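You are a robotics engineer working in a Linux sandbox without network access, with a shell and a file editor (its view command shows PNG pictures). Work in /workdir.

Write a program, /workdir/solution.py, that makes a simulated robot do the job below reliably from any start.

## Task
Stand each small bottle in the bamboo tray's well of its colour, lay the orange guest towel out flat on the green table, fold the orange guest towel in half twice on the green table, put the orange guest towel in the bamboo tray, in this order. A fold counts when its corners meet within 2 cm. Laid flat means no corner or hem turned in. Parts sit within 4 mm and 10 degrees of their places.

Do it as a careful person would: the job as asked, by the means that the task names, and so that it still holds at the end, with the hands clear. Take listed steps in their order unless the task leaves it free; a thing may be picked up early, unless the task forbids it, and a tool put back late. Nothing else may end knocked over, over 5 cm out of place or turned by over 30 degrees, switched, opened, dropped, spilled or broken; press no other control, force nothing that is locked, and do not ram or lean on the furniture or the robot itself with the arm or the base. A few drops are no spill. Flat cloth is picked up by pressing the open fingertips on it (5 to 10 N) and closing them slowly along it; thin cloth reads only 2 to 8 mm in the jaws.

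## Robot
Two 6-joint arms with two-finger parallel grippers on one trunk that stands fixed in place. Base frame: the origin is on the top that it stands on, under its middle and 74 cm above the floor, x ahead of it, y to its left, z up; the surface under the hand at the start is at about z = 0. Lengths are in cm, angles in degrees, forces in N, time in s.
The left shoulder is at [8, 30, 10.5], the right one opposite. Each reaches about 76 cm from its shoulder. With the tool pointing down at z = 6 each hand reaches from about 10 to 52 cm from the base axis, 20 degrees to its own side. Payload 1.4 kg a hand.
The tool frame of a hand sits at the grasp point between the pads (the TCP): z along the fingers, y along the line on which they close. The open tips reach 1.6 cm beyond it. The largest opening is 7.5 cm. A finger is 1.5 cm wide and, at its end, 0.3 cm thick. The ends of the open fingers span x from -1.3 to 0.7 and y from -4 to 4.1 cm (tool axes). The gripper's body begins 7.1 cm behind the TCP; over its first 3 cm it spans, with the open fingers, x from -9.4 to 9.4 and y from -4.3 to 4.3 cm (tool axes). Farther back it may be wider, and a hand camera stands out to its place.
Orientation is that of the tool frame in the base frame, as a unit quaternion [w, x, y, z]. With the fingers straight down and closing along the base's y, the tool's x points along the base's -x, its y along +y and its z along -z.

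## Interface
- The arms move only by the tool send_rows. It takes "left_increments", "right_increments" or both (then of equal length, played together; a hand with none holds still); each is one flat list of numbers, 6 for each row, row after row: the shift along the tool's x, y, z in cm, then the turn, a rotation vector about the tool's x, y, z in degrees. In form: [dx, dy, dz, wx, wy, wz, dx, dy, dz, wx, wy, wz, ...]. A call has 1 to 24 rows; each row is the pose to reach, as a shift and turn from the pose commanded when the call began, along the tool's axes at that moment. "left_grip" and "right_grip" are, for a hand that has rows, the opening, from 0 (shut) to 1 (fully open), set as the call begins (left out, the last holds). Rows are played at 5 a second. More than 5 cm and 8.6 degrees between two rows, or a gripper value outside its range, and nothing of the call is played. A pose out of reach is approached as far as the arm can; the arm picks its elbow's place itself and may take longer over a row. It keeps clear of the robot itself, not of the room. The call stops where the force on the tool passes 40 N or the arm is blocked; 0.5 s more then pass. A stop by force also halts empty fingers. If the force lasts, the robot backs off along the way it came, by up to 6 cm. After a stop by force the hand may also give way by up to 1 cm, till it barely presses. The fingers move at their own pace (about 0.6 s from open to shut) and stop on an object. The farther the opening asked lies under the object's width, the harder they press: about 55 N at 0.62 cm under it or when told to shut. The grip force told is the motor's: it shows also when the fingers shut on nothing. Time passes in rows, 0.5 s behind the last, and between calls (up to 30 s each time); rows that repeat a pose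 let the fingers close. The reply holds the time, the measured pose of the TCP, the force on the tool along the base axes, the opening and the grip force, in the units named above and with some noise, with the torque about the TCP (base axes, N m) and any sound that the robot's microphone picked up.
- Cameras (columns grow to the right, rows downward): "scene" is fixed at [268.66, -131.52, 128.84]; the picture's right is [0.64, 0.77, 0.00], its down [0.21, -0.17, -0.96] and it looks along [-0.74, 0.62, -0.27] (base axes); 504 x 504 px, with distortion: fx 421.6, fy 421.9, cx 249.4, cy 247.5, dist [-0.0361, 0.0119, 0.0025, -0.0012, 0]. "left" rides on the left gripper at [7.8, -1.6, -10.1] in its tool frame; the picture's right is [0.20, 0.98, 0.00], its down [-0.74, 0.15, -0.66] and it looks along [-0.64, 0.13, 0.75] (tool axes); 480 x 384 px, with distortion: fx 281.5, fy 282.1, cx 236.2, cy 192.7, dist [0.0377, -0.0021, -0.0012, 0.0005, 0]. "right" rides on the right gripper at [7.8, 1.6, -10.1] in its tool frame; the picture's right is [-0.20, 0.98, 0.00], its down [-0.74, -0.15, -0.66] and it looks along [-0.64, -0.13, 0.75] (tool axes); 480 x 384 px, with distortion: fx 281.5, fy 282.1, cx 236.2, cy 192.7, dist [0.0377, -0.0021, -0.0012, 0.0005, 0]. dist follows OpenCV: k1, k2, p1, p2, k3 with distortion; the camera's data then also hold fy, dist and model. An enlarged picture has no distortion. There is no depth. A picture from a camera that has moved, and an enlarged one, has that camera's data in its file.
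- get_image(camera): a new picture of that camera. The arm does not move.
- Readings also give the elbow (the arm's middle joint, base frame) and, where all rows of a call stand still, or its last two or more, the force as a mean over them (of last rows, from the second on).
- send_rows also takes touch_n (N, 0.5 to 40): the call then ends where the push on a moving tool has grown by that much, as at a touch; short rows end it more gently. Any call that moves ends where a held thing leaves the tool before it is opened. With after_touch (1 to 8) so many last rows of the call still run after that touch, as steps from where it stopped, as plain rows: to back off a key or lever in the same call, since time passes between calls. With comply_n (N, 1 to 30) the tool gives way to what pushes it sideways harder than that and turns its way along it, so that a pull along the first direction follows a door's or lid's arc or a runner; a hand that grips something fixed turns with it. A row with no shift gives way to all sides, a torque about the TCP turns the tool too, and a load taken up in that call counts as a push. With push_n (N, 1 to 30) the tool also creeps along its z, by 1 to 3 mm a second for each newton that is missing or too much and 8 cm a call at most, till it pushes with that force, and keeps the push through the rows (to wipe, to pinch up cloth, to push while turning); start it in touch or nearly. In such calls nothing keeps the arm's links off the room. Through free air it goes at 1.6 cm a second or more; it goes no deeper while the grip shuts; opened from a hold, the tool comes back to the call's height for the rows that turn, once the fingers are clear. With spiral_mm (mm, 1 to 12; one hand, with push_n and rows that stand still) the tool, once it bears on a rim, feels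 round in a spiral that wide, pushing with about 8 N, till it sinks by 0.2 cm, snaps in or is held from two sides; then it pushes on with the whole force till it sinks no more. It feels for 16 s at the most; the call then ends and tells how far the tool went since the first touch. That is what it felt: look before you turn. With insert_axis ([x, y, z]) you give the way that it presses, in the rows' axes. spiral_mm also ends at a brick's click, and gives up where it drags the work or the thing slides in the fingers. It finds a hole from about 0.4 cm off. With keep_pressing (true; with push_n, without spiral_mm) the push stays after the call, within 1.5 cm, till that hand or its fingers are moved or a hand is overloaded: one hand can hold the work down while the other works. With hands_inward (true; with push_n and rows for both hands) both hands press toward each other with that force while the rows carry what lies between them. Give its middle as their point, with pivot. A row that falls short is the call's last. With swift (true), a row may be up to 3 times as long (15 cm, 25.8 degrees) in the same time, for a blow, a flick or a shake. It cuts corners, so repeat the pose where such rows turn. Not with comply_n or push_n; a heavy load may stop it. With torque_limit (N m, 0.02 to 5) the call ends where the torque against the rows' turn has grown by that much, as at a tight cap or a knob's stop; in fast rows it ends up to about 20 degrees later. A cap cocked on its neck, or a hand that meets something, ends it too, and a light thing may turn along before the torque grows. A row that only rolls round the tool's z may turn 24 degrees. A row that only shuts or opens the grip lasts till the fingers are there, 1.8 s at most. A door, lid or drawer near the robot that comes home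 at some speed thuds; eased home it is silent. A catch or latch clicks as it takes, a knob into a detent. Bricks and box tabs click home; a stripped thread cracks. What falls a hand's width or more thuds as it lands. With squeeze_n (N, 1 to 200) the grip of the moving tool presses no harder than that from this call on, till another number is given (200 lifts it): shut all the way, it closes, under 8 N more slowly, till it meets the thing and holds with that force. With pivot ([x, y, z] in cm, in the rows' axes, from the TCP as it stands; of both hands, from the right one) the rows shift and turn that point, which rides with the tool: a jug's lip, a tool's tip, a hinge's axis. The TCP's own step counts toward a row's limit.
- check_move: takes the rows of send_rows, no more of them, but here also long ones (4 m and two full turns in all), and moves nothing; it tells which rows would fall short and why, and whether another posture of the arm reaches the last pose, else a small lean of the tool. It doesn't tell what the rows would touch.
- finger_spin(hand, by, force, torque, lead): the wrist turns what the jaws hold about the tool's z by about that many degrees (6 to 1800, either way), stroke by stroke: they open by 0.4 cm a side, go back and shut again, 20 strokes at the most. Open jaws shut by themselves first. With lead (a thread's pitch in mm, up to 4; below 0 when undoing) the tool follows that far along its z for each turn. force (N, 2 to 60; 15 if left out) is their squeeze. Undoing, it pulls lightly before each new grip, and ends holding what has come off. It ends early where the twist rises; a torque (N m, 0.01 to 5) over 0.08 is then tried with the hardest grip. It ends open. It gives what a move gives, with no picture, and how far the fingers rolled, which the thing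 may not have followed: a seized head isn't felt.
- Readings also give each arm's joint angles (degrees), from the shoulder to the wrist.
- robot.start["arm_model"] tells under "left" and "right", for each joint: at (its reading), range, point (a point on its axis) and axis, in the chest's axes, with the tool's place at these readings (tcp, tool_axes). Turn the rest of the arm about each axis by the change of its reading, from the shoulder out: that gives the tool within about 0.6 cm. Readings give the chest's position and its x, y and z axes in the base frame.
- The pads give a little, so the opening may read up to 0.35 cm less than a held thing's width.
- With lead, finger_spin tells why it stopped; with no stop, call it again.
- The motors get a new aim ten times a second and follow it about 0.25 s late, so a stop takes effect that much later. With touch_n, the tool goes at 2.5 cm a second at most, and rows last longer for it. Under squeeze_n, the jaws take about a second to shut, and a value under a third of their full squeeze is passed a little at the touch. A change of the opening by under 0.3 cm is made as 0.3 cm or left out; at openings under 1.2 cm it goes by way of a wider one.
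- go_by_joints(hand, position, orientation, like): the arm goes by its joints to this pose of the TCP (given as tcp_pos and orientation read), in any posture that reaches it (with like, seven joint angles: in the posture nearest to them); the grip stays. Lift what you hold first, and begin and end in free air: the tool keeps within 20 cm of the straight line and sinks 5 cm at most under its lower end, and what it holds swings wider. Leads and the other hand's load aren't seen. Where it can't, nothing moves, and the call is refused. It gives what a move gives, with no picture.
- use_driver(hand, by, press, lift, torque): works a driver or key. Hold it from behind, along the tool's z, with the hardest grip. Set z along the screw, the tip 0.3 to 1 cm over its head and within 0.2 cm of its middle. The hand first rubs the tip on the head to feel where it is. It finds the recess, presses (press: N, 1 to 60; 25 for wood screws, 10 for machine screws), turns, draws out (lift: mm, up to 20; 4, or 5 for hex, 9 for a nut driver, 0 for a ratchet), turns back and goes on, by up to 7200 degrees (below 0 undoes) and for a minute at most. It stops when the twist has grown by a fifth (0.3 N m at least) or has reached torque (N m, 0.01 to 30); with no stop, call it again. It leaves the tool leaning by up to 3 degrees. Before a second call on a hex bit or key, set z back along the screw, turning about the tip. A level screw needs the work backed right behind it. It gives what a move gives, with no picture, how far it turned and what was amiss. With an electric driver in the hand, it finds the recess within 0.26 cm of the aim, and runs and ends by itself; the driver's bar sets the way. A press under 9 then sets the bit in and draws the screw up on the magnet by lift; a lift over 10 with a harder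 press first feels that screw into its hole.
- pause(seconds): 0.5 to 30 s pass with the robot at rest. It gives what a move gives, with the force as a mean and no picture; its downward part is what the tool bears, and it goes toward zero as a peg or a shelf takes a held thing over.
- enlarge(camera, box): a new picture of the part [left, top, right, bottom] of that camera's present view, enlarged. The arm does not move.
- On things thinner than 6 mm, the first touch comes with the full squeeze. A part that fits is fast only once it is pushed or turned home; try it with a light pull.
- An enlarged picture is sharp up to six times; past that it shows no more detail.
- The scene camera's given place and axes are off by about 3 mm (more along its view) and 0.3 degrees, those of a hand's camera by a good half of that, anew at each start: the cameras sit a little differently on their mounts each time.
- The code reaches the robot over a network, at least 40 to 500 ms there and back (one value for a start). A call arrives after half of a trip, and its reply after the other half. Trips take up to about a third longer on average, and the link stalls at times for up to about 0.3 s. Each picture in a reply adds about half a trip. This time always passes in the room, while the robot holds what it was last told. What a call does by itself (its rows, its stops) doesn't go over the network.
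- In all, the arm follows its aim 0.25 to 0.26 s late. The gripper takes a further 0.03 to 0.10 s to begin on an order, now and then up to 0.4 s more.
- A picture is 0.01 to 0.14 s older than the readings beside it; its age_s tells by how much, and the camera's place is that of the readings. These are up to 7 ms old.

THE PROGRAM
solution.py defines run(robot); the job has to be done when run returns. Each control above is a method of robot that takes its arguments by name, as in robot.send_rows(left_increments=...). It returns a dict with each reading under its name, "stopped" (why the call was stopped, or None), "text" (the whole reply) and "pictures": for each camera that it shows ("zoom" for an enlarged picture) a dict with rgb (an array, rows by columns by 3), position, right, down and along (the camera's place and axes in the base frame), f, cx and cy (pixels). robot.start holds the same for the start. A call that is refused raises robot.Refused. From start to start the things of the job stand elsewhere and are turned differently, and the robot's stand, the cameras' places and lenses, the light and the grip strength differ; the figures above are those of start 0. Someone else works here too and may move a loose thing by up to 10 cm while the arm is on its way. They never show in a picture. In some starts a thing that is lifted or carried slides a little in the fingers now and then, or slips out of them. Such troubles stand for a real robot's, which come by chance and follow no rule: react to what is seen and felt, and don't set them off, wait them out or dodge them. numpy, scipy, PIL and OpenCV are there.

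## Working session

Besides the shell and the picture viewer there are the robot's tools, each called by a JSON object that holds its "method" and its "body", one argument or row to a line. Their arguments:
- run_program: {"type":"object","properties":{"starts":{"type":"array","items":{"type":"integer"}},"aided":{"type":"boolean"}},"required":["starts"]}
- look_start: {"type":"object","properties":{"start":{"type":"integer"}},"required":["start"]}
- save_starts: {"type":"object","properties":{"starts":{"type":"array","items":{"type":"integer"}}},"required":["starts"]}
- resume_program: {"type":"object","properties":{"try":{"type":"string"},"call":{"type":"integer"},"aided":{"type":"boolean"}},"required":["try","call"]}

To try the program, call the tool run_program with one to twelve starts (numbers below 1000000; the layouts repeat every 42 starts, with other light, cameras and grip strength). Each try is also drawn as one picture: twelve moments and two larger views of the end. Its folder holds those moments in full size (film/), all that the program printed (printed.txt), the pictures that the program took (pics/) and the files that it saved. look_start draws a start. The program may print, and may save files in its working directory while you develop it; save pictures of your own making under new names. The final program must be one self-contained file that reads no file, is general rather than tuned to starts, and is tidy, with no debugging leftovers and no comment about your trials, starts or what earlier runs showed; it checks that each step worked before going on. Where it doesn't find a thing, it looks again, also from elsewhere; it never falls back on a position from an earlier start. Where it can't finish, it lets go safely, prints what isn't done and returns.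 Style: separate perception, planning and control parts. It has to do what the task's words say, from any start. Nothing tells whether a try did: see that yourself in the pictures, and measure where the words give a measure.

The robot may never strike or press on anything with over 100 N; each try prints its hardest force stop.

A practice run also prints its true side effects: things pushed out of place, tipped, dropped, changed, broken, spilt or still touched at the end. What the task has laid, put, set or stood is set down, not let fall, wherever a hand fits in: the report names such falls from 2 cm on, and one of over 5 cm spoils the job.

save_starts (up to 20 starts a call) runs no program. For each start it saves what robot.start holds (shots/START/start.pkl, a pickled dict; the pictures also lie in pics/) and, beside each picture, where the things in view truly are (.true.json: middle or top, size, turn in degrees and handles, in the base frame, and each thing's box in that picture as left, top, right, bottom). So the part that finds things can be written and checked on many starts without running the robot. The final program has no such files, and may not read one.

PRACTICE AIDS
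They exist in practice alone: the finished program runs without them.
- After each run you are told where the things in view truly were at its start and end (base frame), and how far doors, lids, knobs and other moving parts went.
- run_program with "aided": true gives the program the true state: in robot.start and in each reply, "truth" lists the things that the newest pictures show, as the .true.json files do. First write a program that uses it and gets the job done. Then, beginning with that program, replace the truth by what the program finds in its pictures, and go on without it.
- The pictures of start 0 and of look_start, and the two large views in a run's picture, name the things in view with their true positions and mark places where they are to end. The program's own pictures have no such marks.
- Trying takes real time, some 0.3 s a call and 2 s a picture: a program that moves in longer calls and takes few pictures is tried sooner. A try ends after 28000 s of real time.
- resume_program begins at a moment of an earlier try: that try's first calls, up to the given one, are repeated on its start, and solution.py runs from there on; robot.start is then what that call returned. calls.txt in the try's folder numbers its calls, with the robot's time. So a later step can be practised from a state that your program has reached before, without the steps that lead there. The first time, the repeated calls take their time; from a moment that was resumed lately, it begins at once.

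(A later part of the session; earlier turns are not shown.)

```bash
cd /workdir; ls; wc -l src/*.py
```

```text
__pycache__
bt.py
build.sh
cal0.pkl
cal0.py
cal1.py
cal2.pkl
chk.pkl
col0.py
col3.pkl
dev.py
ds
ds.py
dsl.py
ed.py
exp
fake.py
kin0.py
lay.py
lay2.py
lib0.py
lm.py
mont.py
mrun.py
off.py
p1.py
p2.py
p3.py
p4.py
p5.py
per0.py
pics
pm.py
pnp0.py
runs
shots
sim.py
slides.pkl
solution.py
sph.pkl
src
start0
stops.py
summ.py
t1.py
t10.py
t11.py
t12.py
t13.py
t14.py
t15.py
t16.py
t17.py
t18.py
t19.py
t2.py
t20.py
t21.py
t22.py
t23.py
t24.py
t25.py
t26.py
t27.py
t28.py
t29.py
t3.py
t30.py
t31.py
t32.py
t33.py
t34.py
t35.py
t36.py
t37.py
t38.py
t39.py
t4.py
t40.py
t41.py
t42.py
t43.py
t44.py
t45.py
t46.py
t47.py
t48.py
t49.py
t5.py
t50.py
t51.py
t52.py
t53.py
t54.py
t55.py
t56.py
t57.py
t58.py
t59.py
t6.py
t60.py
t7.py
t8.py
t9.py
tcal.py
tcal2.py
tcal3.py
tcal4.py
tcal5.py
tcal6.py
tcal7.py
tcol.py
tcol2.py
tcol3.py
tmap.py
tr.py
view
   348 src/10_geometry.py
   313 src/20_perception.py
   103 src/22_map.py
   128 src/24_outline.py
    99 src/30_planning.py
   128 src/32_plan_bottles.py
   309 src/34_plan_towel.py
   116 src/40_control.py
    74 src/45_skills.py
   173 src/50_survey.py
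   242 src/55_bottles.py
   402 src/60_towel.py
    19 src/70_main.py
  2454 total
```

```bash
cd /workdir; cat src/60_towel.py
```

```text
class ClothSkills:
    """Looking at the towel, pinching it, carrying it and letting it go."""

    def __init__(self, skills, scene):
        self.skills, self.scene = skills, scene
        self.outline = None
        self.held, self.twists = {}, {}

    def clearance(self, hand, neighbour=None):
        arm, blocks = self.skills.arms[hand], self.scene.blocks()
        return lambda joints: arm.clearance(joints, blocks, neighbour, PINCH_OPENING, floor=-1.5)

    def holds(self, hand):
        return 0.12 < self.skills.width(hand) < 3.0

    def tips(self, hand):
        return fingertips(*self.skills.pose(hand))

    def span(self):
        return norm(self.tips("left") - self.tips("right"))

    def views_of(self, hand, targets, count):
        """Steep views from different places that together show the points, each if they can twice."""
        skills = self.skills
        joints, shown, fineness = skills.viewpoints(hand, at_height(targets, 0), (30, 52), 60)
        places = skills.arms[hand].camera(joints)[0]
        worth = shown * np.sqrt(np.maximum(fineness, 0)) * unit(places[:, None] - at_height(targets, 0))[..., 2] ** 2
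        views, seen, apart = [], np.zeros(len(targets)), np.ones(len(joints))
        while len(views) < count and shown.any():
            best = (worth @ 0.1 ** seen * apart / np.sum(0.1 ** seen) - joint_distance(joints, skills.joints(hand)) / 2000).argmax()
            views.append(skills.view_from(hand, joints[best]))
            seen, apart = seen + shown[best], np.minimum(apart, 0.3 + norm(places - places[best]) / 25)
        return views

    def look(self, targets, layers=1):
        """Takes the towel's outline round some points, with more views of any stretch of it that was hidden."""
        hand, views = nearest_hand(targets.mean(axis=0)), []
        self.skills.park(OTHER[hand])
        for count in (2, 1, 1, 1):
            views += self.views_of(hand, targets, count)
            self.outline = Outline(views, self.scene.table, layers)
            hidden = self.outline.border[self.outline.is_hidden]
            if len(hidden) < 10:
                break
            targets = (hidden[::5, None] + 4 * direction(np.arange(0, 360, 90))).reshape(-1, 2)
        self.skills.park(hand)
        return self.outline

    def shift_seen(self, hand, point, guess=np.zeros(2), reach=2.0, edges=None):
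        """How far the border round a point, or a corner with these edges, has moved, if this hand's camera shows it."""
        view = self.skills.snap(hand)
        if view.sample(view.lit, at_height(self.outline.border_near(point) + guess, TOWEL_THICKNESS)).mean() < 0.6:
            return guess
        later = Outline([view], self.scene.table, self.outline.layers)
        shift = self.outline.shift_to(later, point, guess, reach)
        return shift if edges is None else later.crossing(point + shift, edges) - point

    def plan(self, choices):
        """The best pinches and postures for some hands, while any other hand is parked."""
        bodies = {hand: None if OTHER[hand] in choices else self.skills.arms[OTHER[hand]].all_spheres(parked(OTHER[hand])) for hand in choices}
        return plan_pinches(self.skills.arms, choices, {hand: self.clearance(hand, bodies[hand]) for hand in choices})

    def approach(self, grips, exact):
        """Brings the open hands above their (pinch, posture) grips; gives the poses that a last look calls for."""
        skills = self.skills
        if grips is None:
            raise Setback("the hands can't get at the towel")
        poses = {hand: skills.arms[hand].pose(joints) for hand, (_, joints) in grips.items()}
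        hovers = {hand: hovering(skills.arms[hand], joints) for hand, (_, joints) in grips.items()}
        for hand in sorted(poses, key=lambda hand: (skills.gap(hand, hovers[hand]) < 3, -norm(poses[hand][0] - skills.arms[hand].base))):
            skills.travel(hand, hovers[hand], grips[hand][0].opening)
        for hand, (pinch, _) in grips.items():
            try:
                shift = pinch.inward * (self.shift_seen(hand, pinch.point) @ pinch.inward)
                poses[hand] = poses[hand][0] + at_height(shift, 0), poses[hand][1]
            except Setback:
                if exact:
                    raise
        return poses

    def take(self, grips, exact=True):
        """Presses the open fingertips down, closes them along the cloth and lifts it a little."""
        skills, poses = self.skills, self.approach(grips, exact)
        if not skills.glide({hand: [(place + 4 * UP, axes), (place + 1.6 * UP, axes)] for hand, (place, axes) in poses.items()}, 2.0):
            raise Setback("something is in the way of the towel")
        skills.glide({hand: [(place + 1.0 * UP, axes)] for hand, (place, axes) in poses.items()}, SLOW)
        down = unit(np.sum([-UP @ axes for _, axes in poses.values()], axis=0))
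        self.held = {hand: pinch for hand, (pinch, _) in grips.items()}
        rows = 8 + int(3 * max(pinch.floor for pinch in self.held.values()))
        skills.hold_still(poses, rows, push_n=PINCH_PUSH, insert_axis=down.tolist())
        self.shut()
        skills.shift(dict.fromkeys(poses, 2.5 * UP))
        self.twists = self.twists_of(grips)
        if not all(self.holds(hand) and skills.width(hand) > 0.3 * (pinch.layers > 1) for hand, pinch in self.held.items()):
            raise Setback("the pinch did not take the towel")

    def shut(self):
        """On several layers the hand follows the closing jaws, so that the finger on the cloth does not drag the top one."""
        skills = self.skills
        for hand, pinch in self.held.items():
            openings = np.linspace(pinch.opening, 0.5 * pinch.layers, 4)
            for before, after in zip(openings, openings[1:]) if pinch.layers > 1 else ():
                skills.shift({hand: at_height(pinch.inward * (before - after) / 2, 0)}, grips={hand: after if after > openings[-1] else 0})
        skills.set_jaws(dict.fromkeys(self.held, 0), 4)

    @staticmethod
    def line(tips):
        return heading(tips["left"] - tips["right"]) if len(tips) == 2 else 0.0

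    def twists_of(self, grips):
        """Each hand's yaw against the line between the hands."""
        line = self.line({hand: pinch.point for hand, (pinch, _) in grips.items()})
        return {hand: yaw_and_slant(self.skills.arms[hand].pose(joints)[1])[0] - line for hand, (_, joints) in grips.items()}

    def plan_way(self, starts, ways, twists):
        """Joint paths that take the fingertips through waypoints; two hands also turn with the line between them."""
        skills, hands = self.skills, list(ways)
        arms = [skills.arms[hand] for hand in hands]
        keys = np.stack([[[*fingertips(*arm.pose(starts[arm.hand])), 0], *with_turns(ways[arm.hand])] for arm in arms], axis=1)
        counts = 1 + (norm(np.diff(keys[..., :3], axis=0)).max(axis=1) / 3).astype(int)
        steps = np.concatenate([keys[:1]] + [np.linspace(a, b, count + 1)[1:] for a, b, count in zip(keys, keys[1:], counts)])
        tips = steps[..., :3]
        yaws = np.reshape(self.line(dict(zip(hands, tips.swapaxes(0, 1)))), (-1, 1)) + steps[..., 3] + [twists[hand] for hand in hands]

        def gaps(joints):
            bodies = {hand: arm.all_spheres(joints[..., i, :], PINCH_OPENING) for i, (hand, arm) in enumerate(zip(hands, arms))}
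            return np.stack([self.clearance(hand, bodies.get(OTHER[hand], skills.body(OTHER[hand])))(joints[..., i, :])
                             for i, hand in enumerate(hands)], -1)

        paths = plan_carrying(arms, [starts[hand] for hand in hands], tips, yaws, gaps)
        if Arm.joint_margin(paths[1:]).min() < -1 or np.abs(np.diff(paths, axis=0)).max() > 40 or gaps(paths).min() < min(gaps(paths[0]).min() - 0.3, 0):
            raise Setback("there is no clear way for the hands with the towel")
        return dict(zip(hands, paths.swapaxes(0, 1)))

    def carry(self, ways, pace=3.0, checked=True):
        arrived = self.skills.follow(self.plan_way({hand: self.skills.joints(hand) for hand in ways}, ways, self.twists), pace)
        self.twists = {hand: self.twists[hand] + with_turns(way)[-1, 3] for hand, way in ways.items()}
        if checked and not all(map(self.holds, ways)):
            raise Setback("the towel has slipped from the fingers")
        if not arrived:
            raise Setback("a hand with the towel was stopped on its way")

    def let_go(self, away):
        """Opens the jaws and draws the fingers away from the edge that they held, so that it falls flat."""
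        skills, held, self.held = self.skills, self.held, {}
        skills.set_jaws({hand: pinch.opening for hand, pinch in held.items()}, 3)
        places = {hand: skills.pose(hand)[0] + at_height(1.5 * away, 1.0) for hand in held}
        skills.glide({hand: [(place, None), (place + 1.5 * UP, None)] for hand, place in places.items()}, 2.5)
        skills.withdraw()


class TowelWork(ClothSkills):
    """Spreads the towel, folds it and puts it in the tray."""

    def __init__(self, skills, scene):
        super().__init__(skills, scene)
        self.site = self.expected = None
        self.far_end_smooth, self.drawn_in, self.hangings, self.missed = False, False, 0, []

    def run(self):
        """Takes the step that is due, and after each looks how far the work has got."""
        steps, stage, stalls = (self.spread, self.halve, self.quarter, self.stow), 0, 0
        persist(self.prepare, 3, self.skills.withdraw)
        for _ in range(TOWEL_MOVES):
            try:
                steps[stage]()
            except Setback as setback:
                print(f"Trying again: {setback}.")
                persist(self.free_hands, 2)
            reached = persist(lambda: self.review(stage), 3, self.search)
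            stalls = stalls + 1 if reached == stage else 0
            stage = reached if stalls <= 2 * stage else 0
            if stage == len(steps):
                return
        raise Setback("the towel does not come to lie as it should")

    def prepare(self):
        views = self.scene.map_middle()
        self.site = plan_site(self.skills.arms.values(), self.scene.table)
        self.look(Outline(views, self.scene.table).border[::15])

    def search(self):
        """Finds the towel where it was not expected."""
        self.skills.withdraw()
        place, layers = self.expected
        self.expected = Outline(self.scene.scan(), self.scene.table, layers).sheet(place.yaw), layers

    def review(self, stage):
        """The stage reached after a step: the next one or the same one, or else, after a second look, the very first."""
        place, layers = self.expected
        targets = place.point(*np.mgrid[-1:1:9j, -1:1:5j].reshape(2, -1) * (place.size[:, None] / 2 + 2))
        for _ in range(2 if stage else 1):
            targets = self.look(targets, layers).border[::15]
            for reached in (stage + 1, stage):
                if reached and self.has_reached(reached):
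                    return reached
        return 0

    def sheet(self):
        return self.outline.sheet(self.expected[0].yaw)

    def has_reached(self, stage):
        border = self.outline.border
        if stage == 1:
            return self.sheet().measures(*SHEET_SIZES[1], 1.4) and self.scene.table.clutter.side_distance(border).min() > -1
        if stage == 4:
            return self.sheet().measures(*SHEET_SIZES[3], 2.5) and self.scene.tray.bed_distance(border).max() < 1
        return self.sheet().measures(*SHEET_SIZES[stage], 2.0)

    def abreast(self, frame, span, stages):
        """Waypoints for the holding hands side by side, from (ahead, height) in a frame."""
        return {hand: [frame.point(ahead, SIDE[hand] * span / 2, z) for ahead, z in stages] for hand in self.held}

    def plan_pair(self, left, right):
        wanted = across(unit(left.tip - right.tip))
        return self.plan({"left": list(corner_pinches(left, wanted)), "right": list(corner_pinches(right, wanted))})

    def rank_pairs(self):
        """Pairs of corners with their costs, first those most like the ends of a short edge, by choice where the towel lies smooth."""
        def cost_of(pair):
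            tips = np.array([corner.tip for corner in pair])
            failures = sum(np.sum(norm(tips - point) < 3.5) for point in self.missed)
            nearness = self.site.local(self.outline.border)[:, 0].max() - self.site.local(tips)[:, 0].mean()
            return pair_cost(*pair) + self.skills.random.uniform() + 2 * failures + self.far_end_smooth * min(nearness / 8, 3)

        pairs = [pair for pair in itertools.combinations(self.outline.corners[:9], 2) if norm(pair[0].tip - pair[1].tip) > 12]
        return sorted(((cost_of(pair), pair) for pair in pairs), key=lambda entry: entry[0])

    def choose_grips(self, ranking):
        """The cost of the best pair that the hands can take, and the grips for it or None."""
        best, least = (np.inf, None), WORST_PAIR
        for cost, pair in ranking:
            for left, right in (pair, pair[::-1]):
                if cost < least and left.tip[1] > right.tip[1] - 10 and self.scene.table.inside([left.tip, right.tip]).min() > 1.2:
                    grips, effort = self.plan_pair(left, right)
                    if cost + effort / 15 < least:
                        best, least = (cost, grips), cost + effort / 15
        return best

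    def tension(self):
        self.skills.hold_still(HANDS, 2)
        return (self.skills.force("right") - self.skills.force("left"))[:2] @ across(direction(self.site.yaw))

    def stretch(self):
        """Hangs the towel up and draws the hands apart till its top edge is taut; gives their span."""
        span = min(self.span(), TOWEL_WIDTH - 7)
        ways = self.abreast(self.site, span, [HANGING])
        middle = np.mean([self.tips(hand) for hand in HANDS], axis=0)
        lifted = {hand: at_height(middle + (self.tips(hand) - middle) * span / self.span(), 15) for hand in HANDS}
        self.carry({hand: [lifted[hand], *ways[hand]] for hand in HANDS})
        slack = self.tension()
        while span < WIDEST_SPAN:
            span += 1.5
            self.carry(self.abreast(self.site, span, [HANGING]), 1.0)
            if self.tension() > slack + 7:
                break
        return self.span() - 1.0

    def lay(self, layings):
        """Lets the hanging towel down in the first of some (frame, span, stages) ways that the arms can go."""
        starts = {hand: self.skills.joints(hand) for hand in self.held}
        for frame, span, stages in layings:
            try:
                self.plan_way(starts, self.abreast(frame, span, stages), self.twists)
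            except Setback:
                continue
            self.carry(self.abreast(frame, span, stages[:1]), 1.5)
            self.skills.hold_still(self.held, 4)
            self.carry(self.abreast(frame, span, stages[1:]), 2.5)
            self.far_end_smooth = frame is self.site and len(self.held) == 2
            return self.let_go(-direction(frame.yaw))
        raise Setback("there is no way to lay the towel down")

    def spread(self):
        """Hangs the towel from two corners and lays it down again, or first gets such corners within reach."""
        self.expected = ideal_sheet(self.site.centre, self.site.yaw, SHEET_SIZES[1]), 1
        doubled = self.outline.area < 0.58 * TOWEL_LENGTH * TOWEL_WIDTH and self.sheet().raggedness < 1.8
        ranking = [] if doubled or self.hangings >= SHAKE_EVERY else self.rank_pairs()
        cost, grips = self.choose_grips(ranking)
        better = [pair for rating, pair in ranking[:2] if rating < cost - 2 and pair_cost(*pair) < GOOD_PAIR and not self.drawn_in]
        self.drawn_in = bool(better)
        if any(self.draw_in(pair) for pair in better):
            return
        if grips is None:
            return self.shake_out()
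        self.hangings += 1
        self.seize(grips)
        self.lay(plan_layings(self.site, self.stretch()))

    def draw_in(self, pair):
        """Drags the towel by its top till two corners lie in easy reach; False if that can't be done."""
        middle = (pair[0].tip + pair[1].tip) / 2
        pull = self.site.point(9, 0)[:2] - middle
        pinch = top_pinch(middle + 14 * unit(pull), -unit(pull))
        return norm(pull) > 5 and self.outline.outside(pinch.point) < -2 and self.tow(pinch, with_turns([at_height(pinch.point + pull, 3)]))

    def seize(self, grips):
        """Pinches the crumpled towel, and notes the places till a pinch has held."""
        self.missed += [pinch.point for pinch, _ in grips.values()]
        self.take(grips, exact=False)
        self.far_end_smooth, self.missed = False, []

    def shake_out(self):
        """Hangs the towel from its top layer alone, which opens any fold, and drags it down onto the site."""
        pinches = [(pinch, cost + 30 * sum(norm(pinch.point - point) < 3.5 for point in self.missed)) for pinch, cost in top_pinches(self.outline)]
        grips = min((self.plan({hand: pinches}) for hand in HANDS), key=lambda plan: plan[1])[0]
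        if grips is None:
            raise Setback("the hands can't get at the towel")
        self.seize(grips)
        self.hangings = 0
        self.carry({hand: [at_height(self.tips(hand), 15), *way] for hand, way in self.abreast(self.site, 4, [HANGING]).items()})
        self.lay(plan_layings(self.site, 4))

    def free_hands(self):
        """Lowers what is still held onto the site, lets it go and draws both arms back."""
        skills = self.skills
        if any(self.holds(hand) and self.tips(hand)[2] > 5 for hand in self.held):
            tips = np.mean([self.tips(hand) for hand in self.held], axis=0)
            stages = [(np.clip(self.site.local(tips)[0], -12, 12), min(tips[2], 35)), (-14, 2)]
            try:
                self.carry(self.abreast(self.site, 22, stages), 2.5, checked=False)
            except Setback:
                skills.glide({hand: [(at_height(skills.pose(hand)[0], 5), None)] for hand in self.held}, SLOW, touch_n=20)
        if self.held:
            self.let_go(-direction(self.site.yaw))
        skills.withdraw()

    def rehearse(self, pinches, *legs):
        """Grips for some pinches, or None if the arms can't go on from there through the legs' waypoints."""
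        grips = self.plan({hand: [(pinch, 0)] for hand, pinch in pinches.items()})[0]
        if grips is None:
            return None
        starts, twists = {hand: joints for hand, (_, joints) in grips.items()}, self.twists_of(grips)
        try:
            for ways in ({hand: [at_height(pinch.point, 2.5)] for hand, pinch in pinches.items()}, *legs):
                starts = {hand: path[-1] for hand, path in self.plan_way(starts, ways, twists).items()}
                twists = {hand: twists[hand] + with_turns(way)[-1, 3] for hand, way in ways.items()}
        except Setback:
            return None
        return grips

    def fold(self, sheet, fold, grips):
        """Turns the pinched edge over; before it lands, each hand looks where its goal has got to."""
        self.take(grips)
        self.carry(fold.waypoints()[0], 2.0)
        if fold.pull:
            corners = {hand: (sheet.corners[1, SIDE[hand]], sheet.edges((1, SIDE[hand]))) for hand in HANDS}
            shifts = {hand: self.shift_seen(hand, tip, -fold.pull * fold.way, 6.0, edges) for hand, (tip, edges) in corners.items()}
        else:
            shifts = {hand: fold.way * (self.shift_seen(hand, fold.goals[hand], reach=2.5) @ fold.way) for hand in HANDS}
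        self.carry(fold.waypoints(shifts)[1], 1.5)
        self.let_go(fold.way)

    def tow(self, pinch, way):
        """Pulls the towel along with whichever hand can go the whole way; False if neither can."""
        for hand in HANDS:
            grips = self.rehearse({hand: pinch}, {hand: way})
            if grips is not None:
                self.take(grips)
                self.carry({hand: way}, 1.5)
                self.let_go(-direction(heading(pinch.inward) + way[-1][3]))
                return True
        return False

    def halve(self):
        """The corners are pinched aslant, which keeps the wrists apart and the cameras off the arms."""
        sheet = self.sheet()
        for spare, twists in itertools.product((0, 4), ((30, 30), (45, 30), (30, 45), (60, 30), (30, 60), (15, 15))):
            fold = plan_first_fold(self.skills.arms, sheet, dict(zip(HANDS, twists)), spare)
            grips = self.rehearse_fold(fold)
            if grips is not None:
                self.expected = ideal_sheet(sheet.point(TOWEL_LENGTH / 4 - fold.pull, 0)[:2], sheet.yaw, SHEET_SIZES[2]), 2
                return self.fold(sheet, fold, grips)
        raise Setback("the hands can't fold the towel where it lies")

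    def rehearse_fold(self, fold):
        return self.rehearse(fold.pinches, *fold.waypoints())

    def quarter(self):
        """Folds the halved towel again, or first swings it round to where that is easier."""
        sheet, table = self.sheet(), self.scene.table
        fold = plan_second_fold(sheet)
        grips, tried = self.rehearse_fold(fold), []
        for cost, pinch, way, place in plan_turnings(sheet, table):
            if len(tried) > 15 or grips is not None and cost > awkwardness(sheet, table) - 2:
                break
            if all(norm(place.centre - other.centre) + abs(place.yaw - other.yaw) / 4 > 2 for other in tried):
                tried.append(place)
                self.expected = ideal_sheet(place.centre, place.yaw, SHEET_SIZES[2]), 2
                if self.rehearse_fold(plan_second_fold(self.expected[0])) is not None and self.tow(pinch, way):
                    return
        self.expected = ideal_sheet(sheet.point(0, -sheet.size[1] / 4)[:2], sheet.yaw, SHEET_SIZES[3]), 4
        self.fold(sheet, fold, grips)

    def stow(self):
        self.scene.find_tray()
        sheet, tray = self.sheet(), self.scene.tray
        self.expected = ideal_sheet(tray.bed, heading(tray.along), SHEET_SIZES[3]), 4
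        if not self.tow(*plan_stowing(sheet, tray)):
            raise Setback("neither hand can take the towel to the tray")
```

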